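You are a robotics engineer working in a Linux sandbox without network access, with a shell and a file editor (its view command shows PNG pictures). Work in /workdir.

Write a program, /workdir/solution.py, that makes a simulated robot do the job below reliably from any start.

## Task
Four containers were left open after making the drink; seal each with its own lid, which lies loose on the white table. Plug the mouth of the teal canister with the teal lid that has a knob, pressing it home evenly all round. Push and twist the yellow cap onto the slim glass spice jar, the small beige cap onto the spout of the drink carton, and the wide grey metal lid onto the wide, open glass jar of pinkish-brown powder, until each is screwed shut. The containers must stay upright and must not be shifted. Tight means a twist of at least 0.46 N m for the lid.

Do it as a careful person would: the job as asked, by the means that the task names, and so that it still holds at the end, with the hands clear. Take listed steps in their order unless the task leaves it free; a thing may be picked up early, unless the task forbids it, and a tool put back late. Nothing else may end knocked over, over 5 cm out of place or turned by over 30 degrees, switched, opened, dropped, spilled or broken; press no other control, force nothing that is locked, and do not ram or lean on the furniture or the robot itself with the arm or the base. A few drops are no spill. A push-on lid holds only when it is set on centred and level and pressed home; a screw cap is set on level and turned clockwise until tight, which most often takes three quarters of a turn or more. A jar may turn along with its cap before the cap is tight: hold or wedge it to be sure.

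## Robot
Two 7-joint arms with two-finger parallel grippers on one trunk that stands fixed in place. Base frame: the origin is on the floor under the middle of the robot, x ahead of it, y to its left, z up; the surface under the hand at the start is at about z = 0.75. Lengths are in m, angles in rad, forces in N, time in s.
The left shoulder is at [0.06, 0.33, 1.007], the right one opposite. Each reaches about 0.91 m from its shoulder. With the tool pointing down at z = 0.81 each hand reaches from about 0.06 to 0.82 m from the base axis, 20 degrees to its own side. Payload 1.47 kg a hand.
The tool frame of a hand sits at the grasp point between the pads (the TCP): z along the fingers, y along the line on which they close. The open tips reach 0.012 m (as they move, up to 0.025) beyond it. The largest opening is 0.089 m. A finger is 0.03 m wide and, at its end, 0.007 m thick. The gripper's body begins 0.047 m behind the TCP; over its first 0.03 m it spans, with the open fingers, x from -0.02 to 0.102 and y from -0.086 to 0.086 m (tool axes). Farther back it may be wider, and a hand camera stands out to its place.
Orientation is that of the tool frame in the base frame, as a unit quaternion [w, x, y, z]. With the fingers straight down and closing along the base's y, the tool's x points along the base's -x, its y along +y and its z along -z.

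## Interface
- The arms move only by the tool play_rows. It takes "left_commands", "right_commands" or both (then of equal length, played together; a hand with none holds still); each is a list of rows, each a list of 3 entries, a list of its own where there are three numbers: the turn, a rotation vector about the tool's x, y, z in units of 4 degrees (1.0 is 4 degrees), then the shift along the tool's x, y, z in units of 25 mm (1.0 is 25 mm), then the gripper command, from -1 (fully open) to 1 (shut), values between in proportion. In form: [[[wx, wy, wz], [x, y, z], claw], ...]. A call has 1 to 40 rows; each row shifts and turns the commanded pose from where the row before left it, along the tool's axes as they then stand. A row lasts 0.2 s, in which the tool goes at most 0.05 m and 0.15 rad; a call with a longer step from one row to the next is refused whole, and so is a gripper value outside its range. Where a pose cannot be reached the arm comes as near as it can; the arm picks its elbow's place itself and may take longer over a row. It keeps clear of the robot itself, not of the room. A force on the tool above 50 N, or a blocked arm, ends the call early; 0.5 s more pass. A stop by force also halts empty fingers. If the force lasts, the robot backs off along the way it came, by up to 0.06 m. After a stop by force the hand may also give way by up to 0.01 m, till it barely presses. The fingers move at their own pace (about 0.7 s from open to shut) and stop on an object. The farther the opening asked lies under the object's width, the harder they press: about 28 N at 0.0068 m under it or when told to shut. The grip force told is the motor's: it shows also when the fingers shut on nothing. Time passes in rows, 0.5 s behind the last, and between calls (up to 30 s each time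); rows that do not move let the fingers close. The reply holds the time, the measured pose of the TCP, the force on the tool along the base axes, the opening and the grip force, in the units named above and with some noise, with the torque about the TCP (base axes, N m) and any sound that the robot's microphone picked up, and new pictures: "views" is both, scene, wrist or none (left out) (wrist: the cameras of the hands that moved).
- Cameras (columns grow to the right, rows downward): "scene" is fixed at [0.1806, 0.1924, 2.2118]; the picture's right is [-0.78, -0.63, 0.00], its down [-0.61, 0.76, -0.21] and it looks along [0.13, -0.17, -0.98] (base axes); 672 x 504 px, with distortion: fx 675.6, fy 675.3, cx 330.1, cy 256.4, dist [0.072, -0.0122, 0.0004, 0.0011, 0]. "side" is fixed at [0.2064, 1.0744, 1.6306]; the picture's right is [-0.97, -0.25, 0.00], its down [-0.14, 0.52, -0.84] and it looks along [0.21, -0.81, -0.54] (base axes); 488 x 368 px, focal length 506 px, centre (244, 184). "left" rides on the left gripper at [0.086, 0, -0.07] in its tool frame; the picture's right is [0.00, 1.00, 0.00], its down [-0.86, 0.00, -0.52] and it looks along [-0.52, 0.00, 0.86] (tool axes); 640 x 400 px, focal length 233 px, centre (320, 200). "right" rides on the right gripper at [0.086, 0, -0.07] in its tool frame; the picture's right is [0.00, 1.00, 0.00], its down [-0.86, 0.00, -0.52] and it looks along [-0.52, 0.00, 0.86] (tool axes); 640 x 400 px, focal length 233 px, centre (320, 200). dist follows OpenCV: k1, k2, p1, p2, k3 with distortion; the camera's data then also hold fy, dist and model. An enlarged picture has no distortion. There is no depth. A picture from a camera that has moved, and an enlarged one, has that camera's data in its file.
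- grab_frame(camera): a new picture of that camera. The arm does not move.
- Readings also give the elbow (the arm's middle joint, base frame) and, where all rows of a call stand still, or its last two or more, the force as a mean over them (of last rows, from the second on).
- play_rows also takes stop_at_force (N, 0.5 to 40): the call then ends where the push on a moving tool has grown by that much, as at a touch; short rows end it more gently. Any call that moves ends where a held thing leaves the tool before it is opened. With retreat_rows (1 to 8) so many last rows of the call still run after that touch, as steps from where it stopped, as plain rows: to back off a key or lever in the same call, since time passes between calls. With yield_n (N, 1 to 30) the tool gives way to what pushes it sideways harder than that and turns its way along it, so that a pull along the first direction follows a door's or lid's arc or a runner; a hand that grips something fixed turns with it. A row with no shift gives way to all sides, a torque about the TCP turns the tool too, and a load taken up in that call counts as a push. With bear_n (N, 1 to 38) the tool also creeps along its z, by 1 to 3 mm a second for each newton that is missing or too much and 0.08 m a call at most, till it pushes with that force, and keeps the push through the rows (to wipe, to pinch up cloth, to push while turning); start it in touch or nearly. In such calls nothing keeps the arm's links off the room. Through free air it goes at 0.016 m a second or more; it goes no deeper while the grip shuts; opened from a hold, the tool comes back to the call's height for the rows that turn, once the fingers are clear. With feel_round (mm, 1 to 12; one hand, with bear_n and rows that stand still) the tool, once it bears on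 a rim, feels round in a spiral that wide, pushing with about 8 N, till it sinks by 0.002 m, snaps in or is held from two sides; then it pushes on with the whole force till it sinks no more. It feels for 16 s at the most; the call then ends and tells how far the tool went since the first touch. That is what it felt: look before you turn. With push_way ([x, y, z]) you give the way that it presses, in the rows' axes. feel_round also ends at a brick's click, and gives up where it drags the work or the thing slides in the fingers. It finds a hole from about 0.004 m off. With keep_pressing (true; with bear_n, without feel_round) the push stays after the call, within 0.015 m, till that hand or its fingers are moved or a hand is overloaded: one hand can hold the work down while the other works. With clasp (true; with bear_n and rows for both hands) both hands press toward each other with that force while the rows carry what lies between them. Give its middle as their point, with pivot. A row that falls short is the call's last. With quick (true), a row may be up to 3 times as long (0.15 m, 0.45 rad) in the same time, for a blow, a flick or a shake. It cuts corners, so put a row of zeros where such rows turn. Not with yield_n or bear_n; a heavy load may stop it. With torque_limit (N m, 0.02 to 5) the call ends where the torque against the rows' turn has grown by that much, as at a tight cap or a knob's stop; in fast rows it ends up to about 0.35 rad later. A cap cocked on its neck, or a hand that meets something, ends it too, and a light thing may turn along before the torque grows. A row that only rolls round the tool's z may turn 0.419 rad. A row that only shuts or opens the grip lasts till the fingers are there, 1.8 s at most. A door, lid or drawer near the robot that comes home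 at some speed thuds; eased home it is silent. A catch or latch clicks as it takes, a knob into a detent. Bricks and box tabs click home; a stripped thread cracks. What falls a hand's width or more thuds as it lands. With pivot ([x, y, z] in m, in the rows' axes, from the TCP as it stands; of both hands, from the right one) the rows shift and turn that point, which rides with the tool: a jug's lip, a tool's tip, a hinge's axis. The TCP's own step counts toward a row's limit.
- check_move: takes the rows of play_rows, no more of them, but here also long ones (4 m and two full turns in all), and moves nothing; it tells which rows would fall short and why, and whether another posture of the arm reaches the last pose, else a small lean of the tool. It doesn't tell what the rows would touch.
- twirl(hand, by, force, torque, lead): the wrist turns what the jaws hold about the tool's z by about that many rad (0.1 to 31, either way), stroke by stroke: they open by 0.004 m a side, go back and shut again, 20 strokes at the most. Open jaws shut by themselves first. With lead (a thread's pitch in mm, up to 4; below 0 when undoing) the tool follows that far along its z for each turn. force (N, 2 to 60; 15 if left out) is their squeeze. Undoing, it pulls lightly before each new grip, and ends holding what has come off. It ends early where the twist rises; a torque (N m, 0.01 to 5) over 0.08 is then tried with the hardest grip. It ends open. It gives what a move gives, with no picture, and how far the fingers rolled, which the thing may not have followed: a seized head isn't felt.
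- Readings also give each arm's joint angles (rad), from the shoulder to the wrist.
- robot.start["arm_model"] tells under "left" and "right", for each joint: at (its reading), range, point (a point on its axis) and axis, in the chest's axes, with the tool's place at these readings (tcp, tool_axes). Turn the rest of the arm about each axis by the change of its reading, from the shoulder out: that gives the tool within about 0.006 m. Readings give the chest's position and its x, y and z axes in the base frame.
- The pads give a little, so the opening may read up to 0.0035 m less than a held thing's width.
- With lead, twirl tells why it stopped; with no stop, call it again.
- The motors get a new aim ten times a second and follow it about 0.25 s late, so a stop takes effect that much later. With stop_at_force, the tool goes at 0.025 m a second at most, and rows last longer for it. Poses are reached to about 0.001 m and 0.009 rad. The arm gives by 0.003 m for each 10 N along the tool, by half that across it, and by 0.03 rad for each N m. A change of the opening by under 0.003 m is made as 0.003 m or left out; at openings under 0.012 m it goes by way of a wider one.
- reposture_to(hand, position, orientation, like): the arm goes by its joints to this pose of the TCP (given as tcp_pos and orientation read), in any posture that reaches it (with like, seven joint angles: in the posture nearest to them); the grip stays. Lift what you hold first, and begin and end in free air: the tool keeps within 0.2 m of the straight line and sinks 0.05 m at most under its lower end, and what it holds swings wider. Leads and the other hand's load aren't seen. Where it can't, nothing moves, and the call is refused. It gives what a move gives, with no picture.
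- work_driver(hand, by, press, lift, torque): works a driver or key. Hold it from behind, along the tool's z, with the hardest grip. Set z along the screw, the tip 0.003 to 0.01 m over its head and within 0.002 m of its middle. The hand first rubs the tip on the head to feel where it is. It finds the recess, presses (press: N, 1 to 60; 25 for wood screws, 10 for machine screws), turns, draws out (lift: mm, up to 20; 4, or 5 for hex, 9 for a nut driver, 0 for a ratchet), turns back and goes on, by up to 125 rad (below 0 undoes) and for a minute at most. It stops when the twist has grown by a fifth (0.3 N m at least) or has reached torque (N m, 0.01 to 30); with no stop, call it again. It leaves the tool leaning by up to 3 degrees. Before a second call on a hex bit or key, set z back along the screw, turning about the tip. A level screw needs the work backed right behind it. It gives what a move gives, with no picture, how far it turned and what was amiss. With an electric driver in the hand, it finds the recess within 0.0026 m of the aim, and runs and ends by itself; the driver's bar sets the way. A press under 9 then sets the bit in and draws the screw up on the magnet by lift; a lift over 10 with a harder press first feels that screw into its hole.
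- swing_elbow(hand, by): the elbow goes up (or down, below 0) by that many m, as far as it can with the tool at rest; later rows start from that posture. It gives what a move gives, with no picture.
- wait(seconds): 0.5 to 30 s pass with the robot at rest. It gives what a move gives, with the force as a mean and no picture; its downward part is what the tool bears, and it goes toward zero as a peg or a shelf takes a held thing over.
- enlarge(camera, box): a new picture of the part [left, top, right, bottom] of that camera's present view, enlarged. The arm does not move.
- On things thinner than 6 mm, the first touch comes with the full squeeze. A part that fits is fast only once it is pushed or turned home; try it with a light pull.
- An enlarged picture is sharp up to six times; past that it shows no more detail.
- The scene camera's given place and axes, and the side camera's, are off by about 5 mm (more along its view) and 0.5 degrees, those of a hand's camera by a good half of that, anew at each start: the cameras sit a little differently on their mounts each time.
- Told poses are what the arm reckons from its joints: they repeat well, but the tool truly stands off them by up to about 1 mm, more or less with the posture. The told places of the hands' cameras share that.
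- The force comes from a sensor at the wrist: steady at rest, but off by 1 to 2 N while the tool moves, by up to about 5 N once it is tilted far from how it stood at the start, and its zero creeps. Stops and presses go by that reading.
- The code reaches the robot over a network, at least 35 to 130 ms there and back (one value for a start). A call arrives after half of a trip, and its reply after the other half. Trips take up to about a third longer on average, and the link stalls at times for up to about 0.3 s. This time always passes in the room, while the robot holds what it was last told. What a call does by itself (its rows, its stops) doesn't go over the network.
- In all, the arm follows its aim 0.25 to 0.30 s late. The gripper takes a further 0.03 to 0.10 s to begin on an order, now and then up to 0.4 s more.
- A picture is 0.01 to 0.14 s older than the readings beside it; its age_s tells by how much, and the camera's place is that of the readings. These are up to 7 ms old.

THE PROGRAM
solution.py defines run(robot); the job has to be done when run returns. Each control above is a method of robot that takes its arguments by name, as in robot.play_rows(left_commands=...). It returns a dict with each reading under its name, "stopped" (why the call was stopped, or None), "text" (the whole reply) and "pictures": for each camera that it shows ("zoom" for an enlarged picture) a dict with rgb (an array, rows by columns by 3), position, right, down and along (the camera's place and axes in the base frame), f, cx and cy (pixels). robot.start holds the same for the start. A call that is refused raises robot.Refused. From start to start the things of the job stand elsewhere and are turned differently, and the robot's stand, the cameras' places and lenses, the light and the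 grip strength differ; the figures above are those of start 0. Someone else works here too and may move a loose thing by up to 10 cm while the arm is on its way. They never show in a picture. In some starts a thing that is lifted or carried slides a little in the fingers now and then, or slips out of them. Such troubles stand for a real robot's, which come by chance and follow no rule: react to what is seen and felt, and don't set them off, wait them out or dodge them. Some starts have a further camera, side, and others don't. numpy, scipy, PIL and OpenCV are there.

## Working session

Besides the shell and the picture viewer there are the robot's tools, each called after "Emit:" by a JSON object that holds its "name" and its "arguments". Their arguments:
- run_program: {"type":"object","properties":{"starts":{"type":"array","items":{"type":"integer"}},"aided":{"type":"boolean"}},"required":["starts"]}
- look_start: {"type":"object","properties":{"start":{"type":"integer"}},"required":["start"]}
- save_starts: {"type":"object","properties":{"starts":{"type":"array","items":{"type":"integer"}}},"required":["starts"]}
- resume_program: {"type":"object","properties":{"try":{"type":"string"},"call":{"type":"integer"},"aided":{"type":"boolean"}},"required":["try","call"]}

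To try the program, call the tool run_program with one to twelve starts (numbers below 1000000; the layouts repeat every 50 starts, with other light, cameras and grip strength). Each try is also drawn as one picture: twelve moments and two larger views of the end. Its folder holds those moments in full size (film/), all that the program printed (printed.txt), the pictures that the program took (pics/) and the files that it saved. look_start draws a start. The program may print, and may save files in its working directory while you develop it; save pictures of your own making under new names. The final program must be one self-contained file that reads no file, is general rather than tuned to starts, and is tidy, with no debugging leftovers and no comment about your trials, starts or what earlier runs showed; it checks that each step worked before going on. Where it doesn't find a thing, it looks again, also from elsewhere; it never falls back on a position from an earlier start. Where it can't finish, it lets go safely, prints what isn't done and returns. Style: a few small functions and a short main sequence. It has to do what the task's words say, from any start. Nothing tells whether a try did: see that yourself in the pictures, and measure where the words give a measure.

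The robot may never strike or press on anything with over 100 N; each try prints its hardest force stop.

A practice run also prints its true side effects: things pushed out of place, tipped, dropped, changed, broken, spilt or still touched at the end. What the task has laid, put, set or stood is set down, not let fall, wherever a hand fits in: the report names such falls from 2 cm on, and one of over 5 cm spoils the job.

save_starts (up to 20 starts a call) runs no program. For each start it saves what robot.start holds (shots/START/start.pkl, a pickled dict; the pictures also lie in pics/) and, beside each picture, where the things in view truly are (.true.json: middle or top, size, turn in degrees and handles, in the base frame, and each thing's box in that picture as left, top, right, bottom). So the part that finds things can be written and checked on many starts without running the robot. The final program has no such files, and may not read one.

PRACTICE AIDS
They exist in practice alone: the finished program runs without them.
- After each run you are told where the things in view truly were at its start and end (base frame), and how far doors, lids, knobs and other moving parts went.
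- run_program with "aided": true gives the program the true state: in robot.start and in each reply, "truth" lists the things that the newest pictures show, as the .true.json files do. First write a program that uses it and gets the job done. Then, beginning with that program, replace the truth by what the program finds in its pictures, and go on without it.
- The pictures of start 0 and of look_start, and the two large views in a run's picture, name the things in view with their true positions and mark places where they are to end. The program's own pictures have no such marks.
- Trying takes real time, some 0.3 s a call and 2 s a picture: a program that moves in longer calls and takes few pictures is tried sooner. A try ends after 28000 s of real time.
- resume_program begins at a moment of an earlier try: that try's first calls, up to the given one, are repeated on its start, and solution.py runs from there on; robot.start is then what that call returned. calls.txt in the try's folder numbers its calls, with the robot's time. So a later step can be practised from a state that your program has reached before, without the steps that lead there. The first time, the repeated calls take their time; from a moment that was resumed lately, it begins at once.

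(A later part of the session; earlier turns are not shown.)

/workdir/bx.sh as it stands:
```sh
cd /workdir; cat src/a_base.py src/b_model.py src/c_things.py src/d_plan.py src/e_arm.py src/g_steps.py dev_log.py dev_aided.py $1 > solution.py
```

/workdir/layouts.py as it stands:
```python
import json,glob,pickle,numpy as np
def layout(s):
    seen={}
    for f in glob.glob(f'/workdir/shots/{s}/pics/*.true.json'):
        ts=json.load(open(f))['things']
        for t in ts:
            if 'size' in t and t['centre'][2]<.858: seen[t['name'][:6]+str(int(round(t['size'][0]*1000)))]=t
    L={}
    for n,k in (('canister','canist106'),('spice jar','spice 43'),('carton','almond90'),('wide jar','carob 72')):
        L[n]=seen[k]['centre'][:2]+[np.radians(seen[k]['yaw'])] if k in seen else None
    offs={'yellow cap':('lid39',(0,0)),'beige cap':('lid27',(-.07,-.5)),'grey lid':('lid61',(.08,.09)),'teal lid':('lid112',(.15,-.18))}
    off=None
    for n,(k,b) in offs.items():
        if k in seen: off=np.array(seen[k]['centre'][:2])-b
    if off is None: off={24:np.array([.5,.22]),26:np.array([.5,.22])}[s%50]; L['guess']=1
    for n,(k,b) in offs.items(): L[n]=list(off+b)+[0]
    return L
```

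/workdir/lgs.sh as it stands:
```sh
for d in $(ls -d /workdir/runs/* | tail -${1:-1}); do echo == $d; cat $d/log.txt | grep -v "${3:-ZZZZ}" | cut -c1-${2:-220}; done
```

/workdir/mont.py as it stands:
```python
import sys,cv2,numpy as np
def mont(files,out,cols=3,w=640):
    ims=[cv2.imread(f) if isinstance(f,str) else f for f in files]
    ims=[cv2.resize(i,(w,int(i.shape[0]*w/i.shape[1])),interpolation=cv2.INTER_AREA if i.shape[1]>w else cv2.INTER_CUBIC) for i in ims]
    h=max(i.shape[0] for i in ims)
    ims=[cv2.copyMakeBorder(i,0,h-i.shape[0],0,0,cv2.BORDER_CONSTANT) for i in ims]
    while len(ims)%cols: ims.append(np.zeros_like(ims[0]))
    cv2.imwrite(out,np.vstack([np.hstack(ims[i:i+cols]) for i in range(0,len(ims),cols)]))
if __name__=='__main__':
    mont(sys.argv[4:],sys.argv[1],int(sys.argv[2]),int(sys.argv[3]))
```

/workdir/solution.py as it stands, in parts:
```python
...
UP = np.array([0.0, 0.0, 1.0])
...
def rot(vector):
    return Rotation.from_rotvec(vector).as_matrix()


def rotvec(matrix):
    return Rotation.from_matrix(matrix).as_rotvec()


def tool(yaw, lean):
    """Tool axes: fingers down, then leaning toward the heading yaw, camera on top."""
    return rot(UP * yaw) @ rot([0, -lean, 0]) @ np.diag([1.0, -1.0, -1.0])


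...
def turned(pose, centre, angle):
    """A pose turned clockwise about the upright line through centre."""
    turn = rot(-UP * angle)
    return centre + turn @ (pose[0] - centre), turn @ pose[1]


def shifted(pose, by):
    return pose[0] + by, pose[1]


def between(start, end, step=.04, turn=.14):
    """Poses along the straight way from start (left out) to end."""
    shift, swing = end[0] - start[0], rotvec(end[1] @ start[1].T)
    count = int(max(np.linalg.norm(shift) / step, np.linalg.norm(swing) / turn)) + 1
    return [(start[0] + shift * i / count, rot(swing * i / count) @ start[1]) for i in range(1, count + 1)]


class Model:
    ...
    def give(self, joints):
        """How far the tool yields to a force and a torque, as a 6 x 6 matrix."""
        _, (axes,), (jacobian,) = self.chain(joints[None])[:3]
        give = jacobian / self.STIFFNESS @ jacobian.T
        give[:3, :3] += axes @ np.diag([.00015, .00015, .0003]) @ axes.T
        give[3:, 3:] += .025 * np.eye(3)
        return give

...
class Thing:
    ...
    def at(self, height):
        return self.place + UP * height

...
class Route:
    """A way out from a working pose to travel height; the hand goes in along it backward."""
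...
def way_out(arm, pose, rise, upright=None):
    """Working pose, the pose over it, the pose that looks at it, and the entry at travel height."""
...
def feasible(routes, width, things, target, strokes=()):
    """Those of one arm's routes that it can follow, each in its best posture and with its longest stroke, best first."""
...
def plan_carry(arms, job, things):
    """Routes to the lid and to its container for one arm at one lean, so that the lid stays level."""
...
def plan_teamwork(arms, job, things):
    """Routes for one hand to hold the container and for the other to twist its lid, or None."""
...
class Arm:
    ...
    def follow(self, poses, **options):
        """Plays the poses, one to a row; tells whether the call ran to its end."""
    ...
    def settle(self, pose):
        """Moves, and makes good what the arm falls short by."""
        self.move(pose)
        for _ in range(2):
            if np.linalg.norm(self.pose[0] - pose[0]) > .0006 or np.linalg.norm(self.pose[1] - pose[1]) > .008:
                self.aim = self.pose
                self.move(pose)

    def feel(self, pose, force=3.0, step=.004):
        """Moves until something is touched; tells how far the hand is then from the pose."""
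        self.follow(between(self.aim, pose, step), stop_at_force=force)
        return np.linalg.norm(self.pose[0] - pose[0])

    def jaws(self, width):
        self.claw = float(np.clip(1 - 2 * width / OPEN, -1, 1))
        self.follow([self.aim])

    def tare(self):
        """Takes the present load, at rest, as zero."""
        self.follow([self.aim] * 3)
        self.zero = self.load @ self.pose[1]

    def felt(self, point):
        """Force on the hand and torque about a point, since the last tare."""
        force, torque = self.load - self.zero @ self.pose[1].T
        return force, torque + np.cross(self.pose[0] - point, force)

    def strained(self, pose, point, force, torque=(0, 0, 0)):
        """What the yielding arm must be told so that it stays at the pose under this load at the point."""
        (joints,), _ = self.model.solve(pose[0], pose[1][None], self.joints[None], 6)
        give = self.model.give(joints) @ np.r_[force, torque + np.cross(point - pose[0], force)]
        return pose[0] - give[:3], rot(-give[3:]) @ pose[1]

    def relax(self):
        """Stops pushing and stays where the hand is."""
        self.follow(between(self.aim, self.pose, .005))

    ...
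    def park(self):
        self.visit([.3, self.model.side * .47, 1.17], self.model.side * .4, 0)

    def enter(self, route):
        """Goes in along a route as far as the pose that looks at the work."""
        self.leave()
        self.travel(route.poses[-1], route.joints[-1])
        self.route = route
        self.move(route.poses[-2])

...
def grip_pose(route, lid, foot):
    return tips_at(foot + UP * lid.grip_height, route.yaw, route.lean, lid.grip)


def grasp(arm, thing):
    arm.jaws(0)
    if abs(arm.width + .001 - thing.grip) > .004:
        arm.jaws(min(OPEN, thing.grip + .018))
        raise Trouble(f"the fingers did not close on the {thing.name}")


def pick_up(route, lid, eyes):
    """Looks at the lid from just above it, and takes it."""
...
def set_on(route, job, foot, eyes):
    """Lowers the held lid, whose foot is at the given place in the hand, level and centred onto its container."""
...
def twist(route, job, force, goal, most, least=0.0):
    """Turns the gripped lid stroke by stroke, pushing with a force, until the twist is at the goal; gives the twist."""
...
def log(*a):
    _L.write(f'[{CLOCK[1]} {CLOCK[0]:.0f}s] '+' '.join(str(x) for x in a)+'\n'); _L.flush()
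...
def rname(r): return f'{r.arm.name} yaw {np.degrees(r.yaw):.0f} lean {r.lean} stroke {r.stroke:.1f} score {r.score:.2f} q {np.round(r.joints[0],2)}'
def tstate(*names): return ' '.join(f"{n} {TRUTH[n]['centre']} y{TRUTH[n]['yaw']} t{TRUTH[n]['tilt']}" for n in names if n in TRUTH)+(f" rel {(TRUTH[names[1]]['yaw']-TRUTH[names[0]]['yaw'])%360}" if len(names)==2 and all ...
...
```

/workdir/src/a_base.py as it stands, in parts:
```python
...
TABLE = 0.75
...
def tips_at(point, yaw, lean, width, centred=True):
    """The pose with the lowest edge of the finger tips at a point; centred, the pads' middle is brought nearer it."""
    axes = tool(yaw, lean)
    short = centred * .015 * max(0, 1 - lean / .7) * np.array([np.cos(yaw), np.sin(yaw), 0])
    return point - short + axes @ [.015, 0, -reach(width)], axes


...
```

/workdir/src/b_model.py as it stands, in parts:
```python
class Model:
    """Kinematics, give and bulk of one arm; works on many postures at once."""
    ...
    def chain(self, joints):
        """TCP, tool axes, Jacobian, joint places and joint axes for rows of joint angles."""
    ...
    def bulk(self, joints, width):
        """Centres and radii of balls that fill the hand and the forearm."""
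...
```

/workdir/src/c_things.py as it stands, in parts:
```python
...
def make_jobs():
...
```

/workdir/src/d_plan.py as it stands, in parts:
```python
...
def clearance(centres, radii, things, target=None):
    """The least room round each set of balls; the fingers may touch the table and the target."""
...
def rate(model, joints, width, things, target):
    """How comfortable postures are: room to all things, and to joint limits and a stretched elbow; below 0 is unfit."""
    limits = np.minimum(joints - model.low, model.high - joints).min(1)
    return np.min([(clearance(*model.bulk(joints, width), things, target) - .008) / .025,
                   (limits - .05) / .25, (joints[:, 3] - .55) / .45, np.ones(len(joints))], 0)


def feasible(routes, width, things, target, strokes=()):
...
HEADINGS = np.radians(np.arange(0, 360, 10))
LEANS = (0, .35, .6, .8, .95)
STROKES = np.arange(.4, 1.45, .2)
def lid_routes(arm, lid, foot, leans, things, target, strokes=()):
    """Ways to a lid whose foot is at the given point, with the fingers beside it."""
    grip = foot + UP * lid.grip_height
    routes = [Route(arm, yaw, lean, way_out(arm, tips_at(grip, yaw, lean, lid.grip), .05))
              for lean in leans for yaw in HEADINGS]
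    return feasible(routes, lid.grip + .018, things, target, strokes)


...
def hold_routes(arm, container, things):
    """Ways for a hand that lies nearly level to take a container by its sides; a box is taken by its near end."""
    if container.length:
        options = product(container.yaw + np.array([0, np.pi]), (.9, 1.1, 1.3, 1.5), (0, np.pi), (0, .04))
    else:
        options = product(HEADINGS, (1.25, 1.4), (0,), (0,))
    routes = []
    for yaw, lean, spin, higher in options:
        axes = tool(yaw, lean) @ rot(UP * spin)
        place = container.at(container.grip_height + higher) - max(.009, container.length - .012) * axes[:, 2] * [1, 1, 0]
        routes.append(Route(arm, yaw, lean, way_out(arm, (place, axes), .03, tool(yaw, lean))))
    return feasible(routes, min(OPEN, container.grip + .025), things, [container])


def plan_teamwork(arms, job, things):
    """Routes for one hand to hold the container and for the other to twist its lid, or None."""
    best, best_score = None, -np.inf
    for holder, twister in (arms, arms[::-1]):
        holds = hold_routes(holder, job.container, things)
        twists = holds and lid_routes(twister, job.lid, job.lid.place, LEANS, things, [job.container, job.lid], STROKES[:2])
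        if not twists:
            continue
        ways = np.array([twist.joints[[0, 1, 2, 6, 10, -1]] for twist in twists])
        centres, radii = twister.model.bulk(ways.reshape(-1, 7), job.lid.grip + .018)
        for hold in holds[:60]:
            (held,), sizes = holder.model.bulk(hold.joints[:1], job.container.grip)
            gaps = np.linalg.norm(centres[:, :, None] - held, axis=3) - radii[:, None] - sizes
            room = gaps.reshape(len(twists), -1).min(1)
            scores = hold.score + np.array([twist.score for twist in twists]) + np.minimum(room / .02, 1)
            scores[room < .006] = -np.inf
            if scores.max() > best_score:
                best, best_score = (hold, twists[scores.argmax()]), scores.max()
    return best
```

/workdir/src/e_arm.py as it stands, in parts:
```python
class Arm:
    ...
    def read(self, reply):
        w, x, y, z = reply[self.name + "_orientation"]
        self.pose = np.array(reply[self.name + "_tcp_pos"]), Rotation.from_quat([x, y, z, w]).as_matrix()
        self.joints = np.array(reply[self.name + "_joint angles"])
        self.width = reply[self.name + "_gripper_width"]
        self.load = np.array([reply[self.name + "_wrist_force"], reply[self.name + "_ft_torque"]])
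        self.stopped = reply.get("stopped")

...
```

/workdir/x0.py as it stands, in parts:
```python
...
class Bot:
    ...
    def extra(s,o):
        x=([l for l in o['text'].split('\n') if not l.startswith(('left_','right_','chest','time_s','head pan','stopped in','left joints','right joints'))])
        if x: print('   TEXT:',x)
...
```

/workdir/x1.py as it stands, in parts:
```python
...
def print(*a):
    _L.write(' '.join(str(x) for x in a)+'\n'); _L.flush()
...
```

```bash
cd /workdir && sh lgs.sh 1 250
```

```text
== /workdir/runs/030_start32
[1 535s] left yaw -50 lean 0 stroke 0.3 score 0.65 q [-0.79  1.68  1.41  1.33  0.16  0.64 -1.86]
[8 548s] [-0.888  1.707  1.513  1.67   0.131  0.086 -1.843]
[15 556s] 26 0.22 touch [-0.0004  0.0003 -0.0005] [ 2.1265  0.8187 26.2125] [0.0521 0.1361 0.0301]
[16 557s]    TEXT: play_rows ['stopped in row 3 (left hand): the torque grew by the amount asked; the commanded pose is now the measured one']
[16 557s]    -> False rot [0.0003 0.0095 0.0013] [-0.993  -0.8692  2.6145] [-0.0448 -0.0094 -0.0194]
[19 559s]     wide jar [0.786, 0.201, 0.801] y-117.0 t0 grey lid [0.786, 0.201, 0.849] y37.0 t0 rel 154.0
[27 568s] 26 0.27 touch [-0.0009 -0.     -0.0005] [-1.5135  0.2241 25.2049] [0.105  0.1277 0.0119]
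[28 572s]    -> True rot [ 0.0041  0.006  -0.1924] [-2.0037 -2.3368 21.4034] [-0.0255  0.1445  0.229 ]
[31 574s]     wide jar [0.785, 0.202, 0.801] y-125.0 t0 grey lid [0.785, 0.202, 0.849] y29.0 t0 rel 154.0
[39 583s] 26 0.32 touch [-0.0004  0.0005 -0.0002] [-0.3793 -0.5897 26.2024] [0.0968 0.0987 0.0927]
[40 588s]    -> True rot [ 0.0082  0.0044 -0.1861] [-0.8006 -0.4535 20.9023] [0.0392 0.0988 0.2323]
[43 590s]     wide jar [0.785, 0.202, 0.801] y-131.0 t0 grey lid [0.785, 0.202, 0.849] y22.0 t0 rel 153.0
[49 598s] 45 0.42 touch [-0.     -0.0001 -0.0005] [ 1.3322  0.1812 26.304 ] [-0.115   0.1129 -0.0878]
[50 603s]    -> True rot [ 0.0006  0.0014 -0.1912] [-3.6269 -1.2811 20.8018] [0.0154 0.1846 0.1091]
[53 606s]     wide jar [0.785, 0.203, 0.801] y-138.0 t0 grey lid [0.785, 0.203, 0.849] y12.0 t0 rel 150.0
[61 615s] 45 0.47 touch [-0.0005 -0.0002 -0.0006] [ 1.3419 -0.7344 26.7   ] [-0.1257  0.1653  0.082 ]
[62 622s]    -> True rot [-0.0006  0.0073 -0.1936] [-1.5348  0.5978 18.8125] [0.032 0.112 0.132]
[65 624s]     wide jar [0.784, 0.203, 0.801] y-149.0 t0 grey lid [0.784, 0.203, 0.849] y1.0 t0 rel 150.0
[73 633s] 45 0.52 touch [ 0.0005 -0.0004 -0.0003] [-1.1205 -1.0199 26.6102] [ 0.0676  0.1147 -0.0222]
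[74 638s]    -> True rot [ 0.0001  0.0028 -0.1956] [-0.833  -0.0942 19.3043] [-0.0222  0.1409  0.187 ]
[77 640s]     wide jar [0.784, 0.204, 0.801] y-158.0 t0 grey lid [0.784, 0.204, 0.849] y-8.0 t0 rel 150.0
[85 650s] 45 0.57 touch [-0.0004 -0.     -0.0004] [-0.0428 -0.3546 26.8096] [0.0731 0.1792 0.0562]
[86 654s]    -> True rot [ 0.0009  0.0077 -0.195 ] [-1.7483 -0.1781 18.8114] [0.0342 0.1007 0.2346]
[89 657s]     wide jar [0.784, 0.205, 0.801] y-168.0 t0 grey lid [0.784, 0.205, 0.849] y-18.0 t0 rel 150.0
```

```bash
cd /workdir && grep -n "grey\|wide" runs/026_start32/log.txt | cut -c1-200 | tail; cat > dev_f10.py <<'EOF'
def flat_routes(arm,job,things):
    routes=[]
    for yaw in np.radians(np.arange(-90,91,5)):
        axes=tool(yaw,1.55); place=job.lid.at(job.lid.height+.017)+axes[:,2]*.014
        routes.append(Route(arm,yaw,0,way_out(arm,(place,axes),.04)))
    return feasible(routes,.04,things,[job.container,job.lid],(.15,.3))
def seal(arms,job,things,eyes):
    pick, put = plan_carry(arms, job, things)
    arm, lid = pick.arm, job.lid; robot=arm.robot
    def st(a=arm): robot.grab_frame(camera=a.name); return tstate('wide jar','grey lid')
    set_on(put, job, pick_up(pick, lid, eyes), eyes)
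    twist(put, job, 15, .17, 8, 3)
    route=flat_routes(arm,job,things)[0]; log(rname(route)); arm.enter(route); arm.jaws(.038); arm.settle(route.poses[1]); R=rot(UP*route.yaw)
    log('give',arm.model.give(arm.joints)[2,2])
    for peak in (26,36,46,46):
        st(); eyes.put(lid); axes=tool(route.yaw,1.55); pose=lid.at(lid.height+.017)+axes[:,2]*.014,axes
        arm.settle(shifted(pose,UP*.005)); arm.tare()
        arm.feel(shifted(pose,UP*-.01),step=.002); d=arm.pose[0]-pose[0]; top=lid.at(lid.height)
        pose=arm.pose; extra=np.zeros((2,3))
        def aim(N,a,tq=0): return arm.strained(turned(pose,top,a),top,UP*N+rot(-UP*a)@extra[0],rot(-UP*a)@extra[1]+UP*tq)
        steady=min(peak,.03/arm.model.give(arm.joints)[2,2])
        for N in (12,26,steady):
            P=aim(N,0); o=arm.follow(between(arm.aim,P,.005,.03)+[P]*3); f,t=arm.felt(top)
            h=R[:,0]; extra+=np.array([UP*N-f,-(t@h)*h])
        log(peak,'touch',d,f@R,t@R)
        way=[aim(N,0) for N in np.linspace(steady,peak,4)[1:]]*(peak>steady)+[aim(peak,a) for a in np.linspace(0,.2,11)]+[aim(N,.2) for N in np.linspace(peak,steady,4)[1:]]*(peak>steady)
        o=arm.follow(way); f,t=arm.felt(top)
        log('   ->',o,'rot',rotvec(arm.pose[1]@pose[1].T)@R,f@R,t@R)
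        arm.relax(); arm.follow(between(arm.aim,shifted(arm.pose,UP*.006),.005)); log('   ',st())
    eyes.put(lid); eyes.put(job.container); arm.park()
    hold,turn=plan_teamwork(arms,job,things); holder,arm,container=hold.arm,turn.arm,job.container
    holder.enter(hold); holder.jaws(container.grip + .025); holder.settle(hold.poses[1]); holder.feel(hold.poses[0]); grasp(holder, container)
    arm.enter(turn); arm.jaws(lid.grip + .018); arm.settle(turn.poses[1]); st(arm); eyes.put(lid)
    pose = grip_pose(turn, lid, lid.at(.001)); arm.settle(shifted(pose, UP * .025)); arm.feel(pose); arm.tare(); grasp(arm, lid)
    pose=arm.pose; top=lid.at(lid.height)
    for a in np.arange(0,.2,.0125):
        arm.follow([turned(pose,top,a)]); f,t=arm.felt(top); log('%.3f %.4f'%(a,-rotvec(arm.pose[1]@pose[1].T)[2]),f,t,st(arm))
        if t[2]>.75: break
    arm.relax(); arm.jaws(.08); holder.jaws(.089)
EOF
sh bx.sh dev_f10.py; echo "ONLY=['grey lid']" >> solution.py
```

```text
1:[14 11s] known ['canister', 'spice jar', 'carton', 'wide jar', 'yellow cap', 'beige cap']
48:[342 420s] set_on wide jar [0.788, 0.203, 0.802] y-105.0 t1
50:[395 498s] twist 0.171 wide jar [0.787, 0.203, 0.801] y-111.0 t0 grey lid [0.787, 0.203, 0.849] y51.0 t0 rel 162.0
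54:[417 532s] press_and_twist 0.258 wide jar [0.786, 0.201, 0.801] y-117.0 t0 grey lid [0.786, 0.201, 0.849] y37.0 t0 rel 154.0
57:[436 559s] press_and_twist 0.185 wide jar [0.785, 0.199, 0.801] y-124.0 t0 grey lid [0.785, 0.199, 0.849] y27.0 t0 rel 151.0
62:[455 589s] press_and_twist 0.031 wide jar [0.783, 0.198, 0.801] y-129.0 t0 grey lid [0.783, 0.198, 0.849] y22.0 t0 rel 151.0
63:[457 594s] JOB grey lid False
```

Emit:
{"name": "run_program", "arguments": {"starts": [34,5], "aided": true}}

```text
start 34: the program ran to its end; ended at 186 s after 141 calls; force stops 0; side effects: carob jar/cap is still touched; picture: runs/031_start34/film.png
truly, at the start (base frame, m): canister middle [0.325, -0.114, 0.817], turned 30.0 degrees; spice jar middle [0.538, 0.032, 0.8], turned -133.0 degrees; almond drink carton middle [0.583, -0.228, 0.851], turned -40.0 degrees; carob jar middle [0.619, 0.222, 0.801], turned -34.0 degrees; lid middle [0.43, -0.252, 0.755], turned -90.0 degrees; lid middle [0.5, 0.248, 0.759], turned -90.0 degrees
truly, at the end (base frame, m): canister middle [0.325, -0.114, 0.817], turned 30.0 degrees; spice jar middle [0.538, 0.032, 0.8], turned -133.0 degrees; almond drink carton middle [0.583, -0.228, 0.851], turned -40.0 degrees; carob jar middle [0.615, 0.226, 0.801], turned -97.0 degrees; lid middle [0.615, 0.226, 0.849], turned 154.0 degrees; lid middle [0.5, 0.248, 0.759], turned -90.0 degrees; lid middle [0.65, 0.068, 0.772], turned -90.0 degrees; small dish middle [0.775, 0.068, 0.763], turned -90.0 degrees; kitchen scale tare button middle [0.572, 0.44, 0.769], slid to -0.0 (shut 0.0, open 0.002); kitchen scale middle [0.655, 0.5, 0.759], turned -87.0 degrees; painted mug middle [0.85, -0.07, 0.801], turned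 -90.0 degrees; syrup bottle flip lid middle [0.975, 0.12, 0.921], turned to -0.0 degrees (shut 0.0, open 150.0); syrup bottle middle [0.975, 0.12, 0.833], turned -96.0 degrees; lid middle [0.95, 0.43, 0.859], turned -82.0 degrees; almonds jar middle [0.95, 0.43, 0.806], turned -82.0 degrees; mug middle [0.885, 0.585, 0.797], turned 60.0 degrees
truly, parts that move: kitchen scale tare button slides from 0 (shut) to 2 (open) mm: -0 at the start, -0 to -0 on the way, -0 at the end; syrup bottle flip lid turns from 0 (shut) to 150 (open) degrees: -0 at the start, -0 to -0 on the way, -0 at the end

start 5: the program ran to its end; ended at 221 s after 167 calls; force stops 0; side effects: none; picture: runs/031_start5/film.png
truly, at the start (base frame, m): canister middle [0.611, -0.203, 0.817], turned 14.0 degrees; spice jar middle [0.644, -0.059, 0.8], turned -40.0 degrees; almond drink carton middle [0.37, -0.21, 0.851], turned -108.0 degrees; carob jar middle [0.522, 0.055, 0.801], turned -88.0 degrees; lid middle [0.529, 0.22, 0.759], turned -90.0 degrees
truly, at the end (base frame, m): canister middle [0.611, -0.203, 0.817], turned 14.0 degrees; spice jar middle [0.644, -0.059, 0.8], turned -40.0 degrees; almond drink carton middle [0.37, -0.21, 0.851], turned -108.0 degrees; carob jar middle [0.522, 0.052, 0.801], turned -123.0 degrees; lid middle [0.522, 0.052, 0.849], turned -43.0 degrees; lid middle [0.529, 0.22, 0.759], turned -90.0 degrees; lid middle [0.679, 0.04, 0.772], turned -90.0 degrees
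truly, parts that move: kitchen scale tare button slides from 0 (shut) to 2 (open) mm: -0 at the start, -0 to -0 on the way, -0 at the end
```

```bash
cd /workdir; sh lgs.sh 2 230 'TEXT'
```

```text
== /workdir/runs/031_start34
[14 11s] known ['canister', 'spice jar', 'carton', 'wide jar', 'beige cap', 'yellow cap']
[14 11s] plan_carry 
      left yaw 150 lean 0 stroke 0.0 score 1.00 q [ 0.17  0.46 -0.2   2.04  0.14  0.65  2.5 ]
      left yaw 350 lean 0 stroke 1.4 score 1.56 q [-0.    0.44  0.22  1.77 -0.12  0.95 -1.31]
[29 28s] pick_up (array([-0.0005,  0.0005,  0.0229]), 0.0612)
[36 36s]    in hand [-0.3705 -0.5324 -0.0028] tilt 0
[41 43s] set_on wide jar [0.618, 0.223, 0.802] y-34.0 t0
[101 130s] twist 0.181 wide jar [0.616, 0.228, 0.801] y-85.0 t0 grey lid [0.616, 0.228, 0.849] y172.0 t0 rel 257.0
[101 130s] left yaw -30 lean 0 stroke 0.3 score 0.62 q [-1.37  1.83  1.26  2.34 -0.45 -0.19 -1.51]
[108 144s] give 0.0007330626902255538
[115 152s] 26 touch [-0.0004 -0.0004 -0.0009] [-0.1059  0.1693 26.1999] [-0.0523  0.0805  0.0925]
[116 155s]    -> True rot [-0.0004 -0.0069 -0.1928] [-1.847  -0.5798 26.807 ] [0.1412 0.0755 0.3753]
[119 157s]     wide jar [0.615, 0.227, 0.801] y-91.0 t0 grey lid [0.615, 0.227, 0.849] y164.0 t0 rel 255.0
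[128 169s] 36 touch [ 0.0008  0.0003 -0.0008] [ 0.1299 -0.0449 34.7975] [0.0172 0.0745 0.0395]
[129 172s]    -> True rot [ 0.0028  0.0009 -0.1795] [ 0.1476 -0.0046 36.6943] [-0.0113  0.0954  0.5107]
[132 175s]     wide jar [0.615, 0.226, 0.801] y-97.0 t0 grey lid [0.615, 0.226, 0.849] y154.0 t0 rel 251.0
[141 186s] 46 touch [ 0.0008 -0.0003 -0.0009] [-0.6721 -0.0389 42.8065] [0.1107 0.0546 0.0388]
[141 186s] Traceback (most recent call last):
  File "solution.py", line 679, in run
    try: log('JOB',j.lid.name,seal(arms,j,things,eyes)); break
                              ~~~~^^^^^^^^^^^^^^^^^^^^
  File "solution.py", line 710, in seal
    way=[aim(N,0) for N in np.linspace(steady,peak,4)[1:]]*(peak>steady)+[aim(peak,a) for a in np.linspace(0,.2,11)]+[aim(N,.2) for N in np.linspace(peak,steady,4)[1:]]*(peak>steady)
        ~~~~~~~~~~~~~~~~~~~~~~~~~~~~~~~~~~~~~~~~~~~~~~~~~~^^~~~~~~~~~~~~
TypeError: can't multiply sequence by non-int of type 'numpy.bool'

== /workdir/runs/031_start5
[14 12s] known ['canister', 'spice jar', 'carton', 'wide jar', 'yellow cap']
[14 12s] plan_carry 
      left yaw 0 lean 0 stroke 0.0 score 1.00 q [ 0.04  0.53 -0.    1.91  0.    0.7   0.03]
      left yaw 330 lean 0 stroke 1.4 score 1.56 q [ 0.36  0.34  0.19  1.91 -0.08  0.89 -1.33]
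[29 30s] pick_up (array([ 0.0002, -0.0003,  0.0232]), 0.0612)
[36 35s]    in hand [-1.7202  1.2403  0.2004] tilt 0
[44 41s]    in hand [ 0.8741  0.3421 -2.5938] tilt 0
[54 48s]    in hand [ 0.5125 -0.6992  1.9008] tilt 0
[59 54s] set_on wide jar [0.521, 0.055, 0.802] y-88.0 t0
[110 132s] twist 0.170 wide jar [0.523, 0.054, 0.801] y-96.0 t0 grey lid [0.523, 0.054, 0.849] y-3.0 t0 rel 93.0
[110 132s] left yaw 30 lean 0 stroke 0.3 score 0.54 q [ 1.26  0.52 -0.35  2.27 -1.89  1.26  2.85]
[117 145s] give 0.0005238311659292957
[124 154s] 26 touch [-0.      0.0004 -0.0013] [-0.4855  0.1679 24.7038] [-0.0112  0.035  -0.0089]
[125 157s]    -> True rot [ 0.0018 -0.0056 -0.1885] [-1.0484  0.223  26.6009] [-0.0029  0.0875  0.2492]
[128 159s]     wide jar [0.522, 0.054, 0.801] y-101.0 t0 grey lid [0.522, 0.054, 0.849] y-13.0 t0 rel 88.0
[135 168s] 36 touch [-0.      0.     -0.0012] [ 0.0499 -0.7133 35.9018] [-0.1012  0.0721  0.0795]
[136 171s]    -> True rot [-0.0001  0.0057 -0.1881] [-0.1683 -0.8064 35.8099] [0.1078 0.1849 0.3486]
[139 174s]     wide jar [0.522, 0.053, 0.801] y-108.0 t0 grey lid [0.522, 0.053, 0.849] y-23.0 t0 rel 85.0
[146 183s] 46 touch [-0.0003  0.0002 -0.0014] [ 0.9529 -0.5418 44.6049] [-0.0536  0.1184  0.0513]
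[147 186s]    -> True rot [ 0.0007 -0.0006 -0.1765] [ 0.1105 -0.1657 46.6005] [0.1064 0.1437 0.4677]
[150 190s]     wide jar [0.521, 0.053, 0.801] y-114.0 t0 grey lid [0.521, 0.053, 0.849] y-33.0 t0 rel 81.0
[159 201s] 46 touch [-0.      0.0002 -0.0014] [ 1.1755 -1.5867 42.7939] [-0.0677  0.101   0.0769]
[160 204s]    -> True rot [-0.002  -0.0041 -0.1782] [-0.2522 -0.1527 46.494 ] [0.0901 0.1076 0.4672]
[163 206s]     wide jar [0.522, 0.052, 0.801] y-123.0 t0 grey lid [0.522, 0.052, 0.849] y-43.0 t0 rel 80.0
[165 213s] plan_teamwork 
      right yaw 320 lean 1.4 stroke 0.0 score -0.18 q [ 1.45  1.11 -0.49  1.43 -0.91  1.33  2.36]
      left yaw 330 lean 0 stroke 0.6 score 1.24 q [ 0.47  0.34  0.08  1.91 -0.04  0.89 -0.56]
[167 221s] TROUBLE the right hand did not get where it was sent (None)
```

```bash
cd /workdir; tail -8 runs/031_start5/log.txt | cut -c1-400; grep TEXT runs/031_start5/log.txt | cut -c1-250 | head -20; tail -4 runs/031_start5/calls.txt; ls runs/031_start5; python mont.py v/m31.png 2 640 $(ls runs/031_start5/film/*.png | tail -2)
```

```text
[159 201s] 46 touch [-0.      0.0002 -0.0014] [ 1.1755 -1.5867 42.7939] [-0.0677  0.101   0.0769]
[160 204s]    -> True rot [-0.002  -0.0041 -0.1782] [-0.2522 -0.1527 46.494 ] [0.0901 0.1076 0.4672]
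[163 206s]     wide jar [0.522, 0.052, 0.801] y-123.0 t0 grey lid [0.522, 0.052, 0.849] y-43.0 t0 rel 80.0
[165 213s] plan_teamwork 
      right yaw 320 lean 1.4 stroke 0.0 score -0.18 q [ 1.45  1.11 -0.49  1.43 -0.91  1.33  2.36]
      left yaw 330 lean 0 stroke 0.6 score 1.24 q [ 0.47  0.34  0.08  1.91 -0.04  0.89 -0.56]
[167 221s]    TEXT: play_rows ['right hand out of reach, approached as far as the arm can: row 2 (row 2: the arm would meet the other arm; short by 0.015 m and 0.0 rad)']
[167 221s] TROUBLE the right hand did not get where it was sent (None)
[167 221s]    TEXT: play_rows ['right hand out of reach, approached as far as the arm can: row 2 (row 2: the arm would meet the other arm; short by 0.015 m and 0.0 rad)']
164 209.3 s play_rows
165 212.7 s reposture_to
166 218.8 s reposture_to
167 220.7 s play_rows
calls.txt
film
film.png
log.txt
look_01.pkl
look_02.pkl
look_03.pkl
look_04.pkl
look_05.pkl
look_06.pkl
look_07.pkl
look_08.pkl
pics
printed.txt
solution.py
```

View /workdir/v/m31.png

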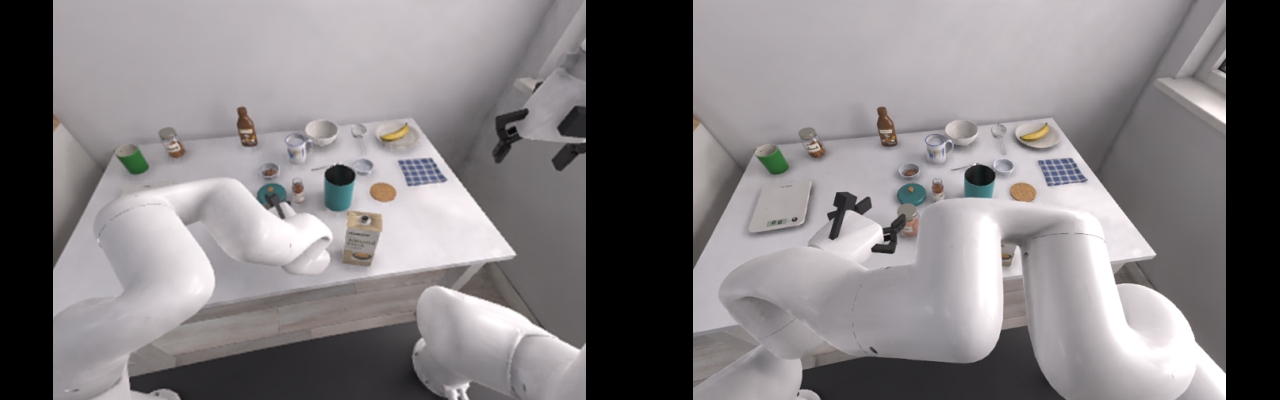

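```bash
cd /workdir && python - <<'EOF'
s=open('src/d_plan.py').read()
s=s.replace('''    limits = np.minimum(joints - model.low, model.high - joints).min(1)
    return np.min([(clearance(*model.bulk(joints, width), things, target) - .008) / .025,
                   (limits - .05) / .25, (joints[:, 3] - .55) / .45, np.ones(len(joints))], 0)''','''    limits = np.minimum(joints - model.low, model.high - joints).min(1)
    centres, radii = model.bulk(joints, width)
    other_arm = (np.linalg.norm((centres - model.shoulder * [1, -1, 1])[..., :2], axis=2) - radii).min(1)
    return np.min([(clearance(centres, radii, things, target) - .008) / .025, (other_arm - .17) / .05,
                   (limits - .05) / .25, (joints[:, 3] - ELBOW) / .45, np.ones(len(joints))], 0)''')
open('src/d_plan.py','w').write('ELBOW = .55\n'+s)
EOF
cat > p4.py <<'EOF'
import time,sys
exec(''.join(open(f'src/{n}.py').read() for n in ('a_base','b_model','c_things','d_plan')))
from layouts import *
class A:
    def __init__(s,st,n): s.name=n; s.model=Model(st,n)
st=pickle.load(open(f'shots/0/start.pkl','rb')); m=Model(st,'right')
for q4 in np.arange(0,1,.1):
    q=np.array([[0,1,0,q4,0,0,0.]]); print('%.1f %.4f'%(q4,np.linalg.norm(m.chain(q)[3][0,4]-m.shoulder)),end='  ')
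print()
ELBOW=float(sys.argv[1])
for s in map(int,sys.argv[2:]):
    st=pickle.load(open(f'shots/{s}/start.pkl','rb')); L=layout(s); arms=[A(st,'left'),A(st,'right')]
    jobs=make_jobs(); things=[t for j in jobs for t in (j.lid,j.container)]
    for t in things: t.place=np.r_[L[t.name][:2],TABLE]; t.yaw=L[t.name][2]
    for j in jobs: j.lid.place=j.container.at(j.seat)
    j=jobs[3]; out=f'{s:2d} {j.container.place[:2]} '
    for th in (things,[j.container,j.lid]):
        a=arms[1]; h0=np.arctan2(*(j.container.place-a.model.shoulder)[1::-1]); H=h0+np.radians(np.arange(-40,41,5))
        rs=[Route(a,y,l,way_out(a,(j.container.at(.06)-.012*tool(y,l)[:,2],tool(y,l)),.03)) for y in H for l in (1.1,1.25,1.4,1.5)]
        r=feasible(rs,.089,th,[j.container,j.lid]); out+='| hold '+(f'{r[0].lean} {r[0].score:.2f} ' if r else '---------- ')
        rs=[Route(a,y,l,way_out(a,tips_at(j.lid.at(.002)+.005*np.array([np.cos(y),np.sin(y),0]),y,l,.061),.03)) for y in H for l in (.8,.95,1.1,1.25,1.4)]
        r=feasible(rs,.079,th,[j.container,j.lid],(.15,.3)); out+='twist '+(f'{r[0].lean} {r[0].score:.2f} {r[0].stroke} ' if r else '---------- ')
    print(out,flush=True)
EOF
python p4.py .4 5 34 15 17 0 21 7 4 9 19 11 18 25 2 27 32 10 13 1
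```

```text
0.0 0.6359  0.1 0.6416  0.2 0.6456  0.3 0.6480  0.4 0.6488  0.5 0.6480  0.6 0.6455  0.7 0.6415  0.8 0.6359  0.9 0.6287  
 5 [0.522 0.055] | hold 1.1 0.60 twist 0.8 0.83 0.3 | hold 1.1 0.65 twist 0.8 0.88 0.3 
34 [0.619 0.222] | hold 1.1 0.59 twist 0.8 0.88 0.3 | hold 1.1 0.67 twist 0.8 0.88 0.3 
15 [0.728 0.155] | hold 1.1 0.63 twist 0.8 0.88 0.3 | hold 1.1 0.67 twist 0.8 0.88 0.3 
17 [0.768 0.123] | hold 1.1 0.51 twist 0.8 0.88 0.3 | hold 1.1 0.67 twist 0.8 0.88 0.3 
 0 [0.785 0.1  ] | hold 1.1 0.59 twist 0.8 0.88 0.3 | hold 1.1 0.67 twist 0.8 0.88 0.3 
21 [0.693 0.245] | hold 1.1 0.43 twist 0.8 0.88 0.3 | hold 1.1 0.67 twist 0.8 0.88 0.3 
 7 [0.729 0.206] | hold ---------- twist 0.8 0.86 0.3 | hold 1.1 0.67 twist 0.8 0.88 0.3 
 4 [0.842 0.022] | hold 1.1 0.67 twist 0.8 0.88 0.3 | hold 1.1 0.67 twist 0.8 0.88 0.3 
 9 [0.8   0.119] | hold 1.4 0.19 twist 1.1 0.73 0.3 | hold 1.1 0.67 twist 0.95 0.83 0.3 
19 [0.817 0.1  ] | hold ---------- twist 0.8 0.50 0.3 | hold 1.1 0.67 twist 0.95 0.83 0.3 
11 [0.779 0.176] | hold ---------- twist ---------- | hold 1.1 0.67 twist 0.95 0.79 0.3 
18 [0.808 0.157] | hold ---------- twist 1.1 -0.04 0.15 | hold 1.1 0.19 twist 1.25 0.58 0.3 
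25 [0.798 0.174] | hold ---------- twist 1.1 0.46 0.3 | hold 1.1 0.11 twist 1.25 0.54 0.3 
 2 [0.764 0.221] | hold ---------- twist ---------- | hold 1.1 0.10 twist 1.25 0.53 0.3 
27 [0.741 0.255] | hold ---------- twist ---------- | hold ---------- twist 1.25 0.36 0.3 
32 [0.789 0.203] | hold ---------- twist ---------- | hold ---------- twist 1.4 -0.02 0.15 
10 [0.69  0.325] | hold ---------- twist ---------- | hold ---------- twist ---------- 
13 [0.75  0.271] | hold ---------- twist ---------- | hold ---------- twist ---------- 
 1 [0.762 0.26 ] | hold ---------- twist ---------- | hold ---------- twist ---------- 
```

```bash
cd /workdir && python - <<'EOF'
s=open('src/d_plan.py').read()
s=s.replace('ELBOW = .55\n','').replace('(joints[:, 3] - ELBOW) / .45','(joints[:, 3] - .45) / .55')
s=s.replace("options = product(HEADINGS, (1.25, 1.4), (0,), (0,))","options = product(HEADINGS, (1.1, 1.25, 1.4), (0,), (0,))")
s=s.replace("lid_routes(twister, job.lid, job.lid.place, LEANS, things, [job.container, job.lid], STROKES[:2])","lid_routes(twister, job.lid, job.lid.place, LEANS + (1.1, 1.25), things, [job.container, job.lid], (.2, .4, .6))")
open('src/d_plan.py','w').write(s)
s=open('src/a_base.py').read()
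s=s.replace("centred * .015 * max(0, 1 - lean / .7) *","centred * np.interp(lean, [0, .7, 1.3], [.015, 0, -.006]) *")
open('src/a_base.py','w').write(s)
s=open('dev_f10.py').read()
s=s.replace("for peak in (26,36,46,46):","for peak in (30,47.5,47.5):").replace("steady=min(peak,.03/arm.model.give(arm.joints)[2,2])","steady=float(min(peak,.029/arm.model.give(arm.joints)[2,2],44))").replace("for N in (12,26,steady):","for N in (14,steady,steady):")
s=s.replace("    hold,turn=plan_teamwork(arms,job,things);","    team=plan_teamwork(arms,job,things)\n    if not team: return\n    hold,turn=team;").replace("np.arange(0,.2,.0125)","np.arange(0,.18,.01)").replace("twist(put, job, 15, .17, 8, 3)","twist(put, job, 15, .15, 8, 3)")
open('dev_f10.py','w').write(s)
EOF
sh bx.sh dev_f10.py; echo "ONLY=['grey lid']" >> solution.py; python p1.py 5 34 15 17 0 21 7 4 9 19 25 18
```

```text
 5 | r0.35 0.9 0.9 s0.0 | l0.35 0.9 1.5 s1.4 Hl1.40 -0.1 r0.35 1.1 | r0.60 0.8 1.4 s1.4 Hl1.10  0.6 r0.00 1.2 | l0.00 1.0 1.6 s1.4 Hl1.40 -0.2 r0.00 1.2  11s
34 | l0.00 1.0 1.0 s0.0 | l0.00 1.0 1.6 s1.4 Hr1.40 -0.1 l0.00 1.2 | r0.00 1.0 1.6 s1.4 Hl0.90  0.0 r0.00 1.2 | l0.00 1.0 1.6 s1.4 Hr1.40 -0.2 l0.00 1.2  8s
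15 | r0.35 0.9 0.9 s0.0 | l0.60 0.8 1.2 s1.2 -------------------- | r0.35 0.6 1.5 s1.4 Hr1.10  0.6 l0.60 1.0 | l0.35 0.9 1.5 s1.4 Hr1.10 -0.1 l0.60 0.9  7s
17 | l0.35 0.9 0.9 s0.0 | l0.35 0.9 1.5 s1.4 Hl1.40 -0.1 r0.00 1.2 | r0.00 1.0 1.6 s1.4 Hl0.90 -0.3 r0.00 1.2 | l0.35 0.9 1.4 s1.4 Hl1.40 -0.2 r1.10 0.7  8s
 0 | r0.00 1.0 1.0 s0.0 | l0.00 1.0 1.6 s1.4 Hl1.40 -0.1 r0.00 1.2 | r0.00 0.9 1.6 s1.4 Hl1.10  0.5 r0.00 1.2 | l0.35 0.9 1.3 s1.0 Hl1.10 -0.1 r1.10 0.6  10s
21 | l0.00 1.0 1.0 s0.0 | l0.00 0.7 1.6 s1.4 Hl1.40 -0.1 r0.00 1.2 | r0.60 0.3 1.4 s1.4 Hr1.10  0.6 l0.35 1.1 | l0.00 1.0 1.6 s1.4 Hr1.10 -0.2 l0.60 0.9  8s
 7 | l0.00 1.0 1.0 s0.0 | l0.00 1.0 1.6 s1.4 Hl1.25 -0.1 r0.60 1.0 | r0.35 0.9 1.5 s1.4 Hr0.90 -0.1 l0.00 1.2 | l0.00 1.0 1.5 s1.4 Hl1.40 -0.2 r0.95 0.4  5s
 4 | r0.00 1.0 1.0 s0.0 | r0.00 1.0 1.6 s1.4 Hl1.40 -0.1 r0.00 1.2 | r0.35 0.7 1.5 s1.4 Hr1.10  0.6 l1.10 -0.0 | l0.95 0.7 1.2 s1.2 --------------------  8s
 9 | r0.60 0.8 0.8 s0.0 | l0.60 0.8 1.3 s1.4 -------------------- | r0.60 0.8 1.4 s1.4 -------------------- | l0.60 0.8 1.4 s1.4 Hr1.40 -0.4 l0.35 0.8  4s
19 | r0.00 1.0 1.0 s0.0 | r0.00 0.5 1.6 s1.4 Hr1.40 -0.1 l0.80 1.0 | r0.00 1.0 1.6 s1.4 Hr1.10  0.6 l0.95 0.9 | l0.60 0.8 1.3 s1.4 --------------------  6s
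25 | l0.00 1.0 1.0 s0.0 | l0.00 1.0 1.6 s1.4 Hl1.40 -0.1 r0.00 1.1 | r0.00 1.0 1.6 s1.4 Hr0.90  0.4 l0.35 1.1 | l0.35 0.9 1.4 s1.4 Hl1.10 -0.1 r1.25 -0.3  6s
18 | l0.00 0.9 1.0 s0.0 | l0.00 1.0 1.2 s0.6 Hr1.40 -0.1 l0.35 0.3 | r0.00 1.0 1.6 s1.4 Hl0.90  0.4 r0.00 1.2 | l0.60 0.8 1.4 s1.4 Hl1.25 -0.2 r1.25 -0.0  6s
```

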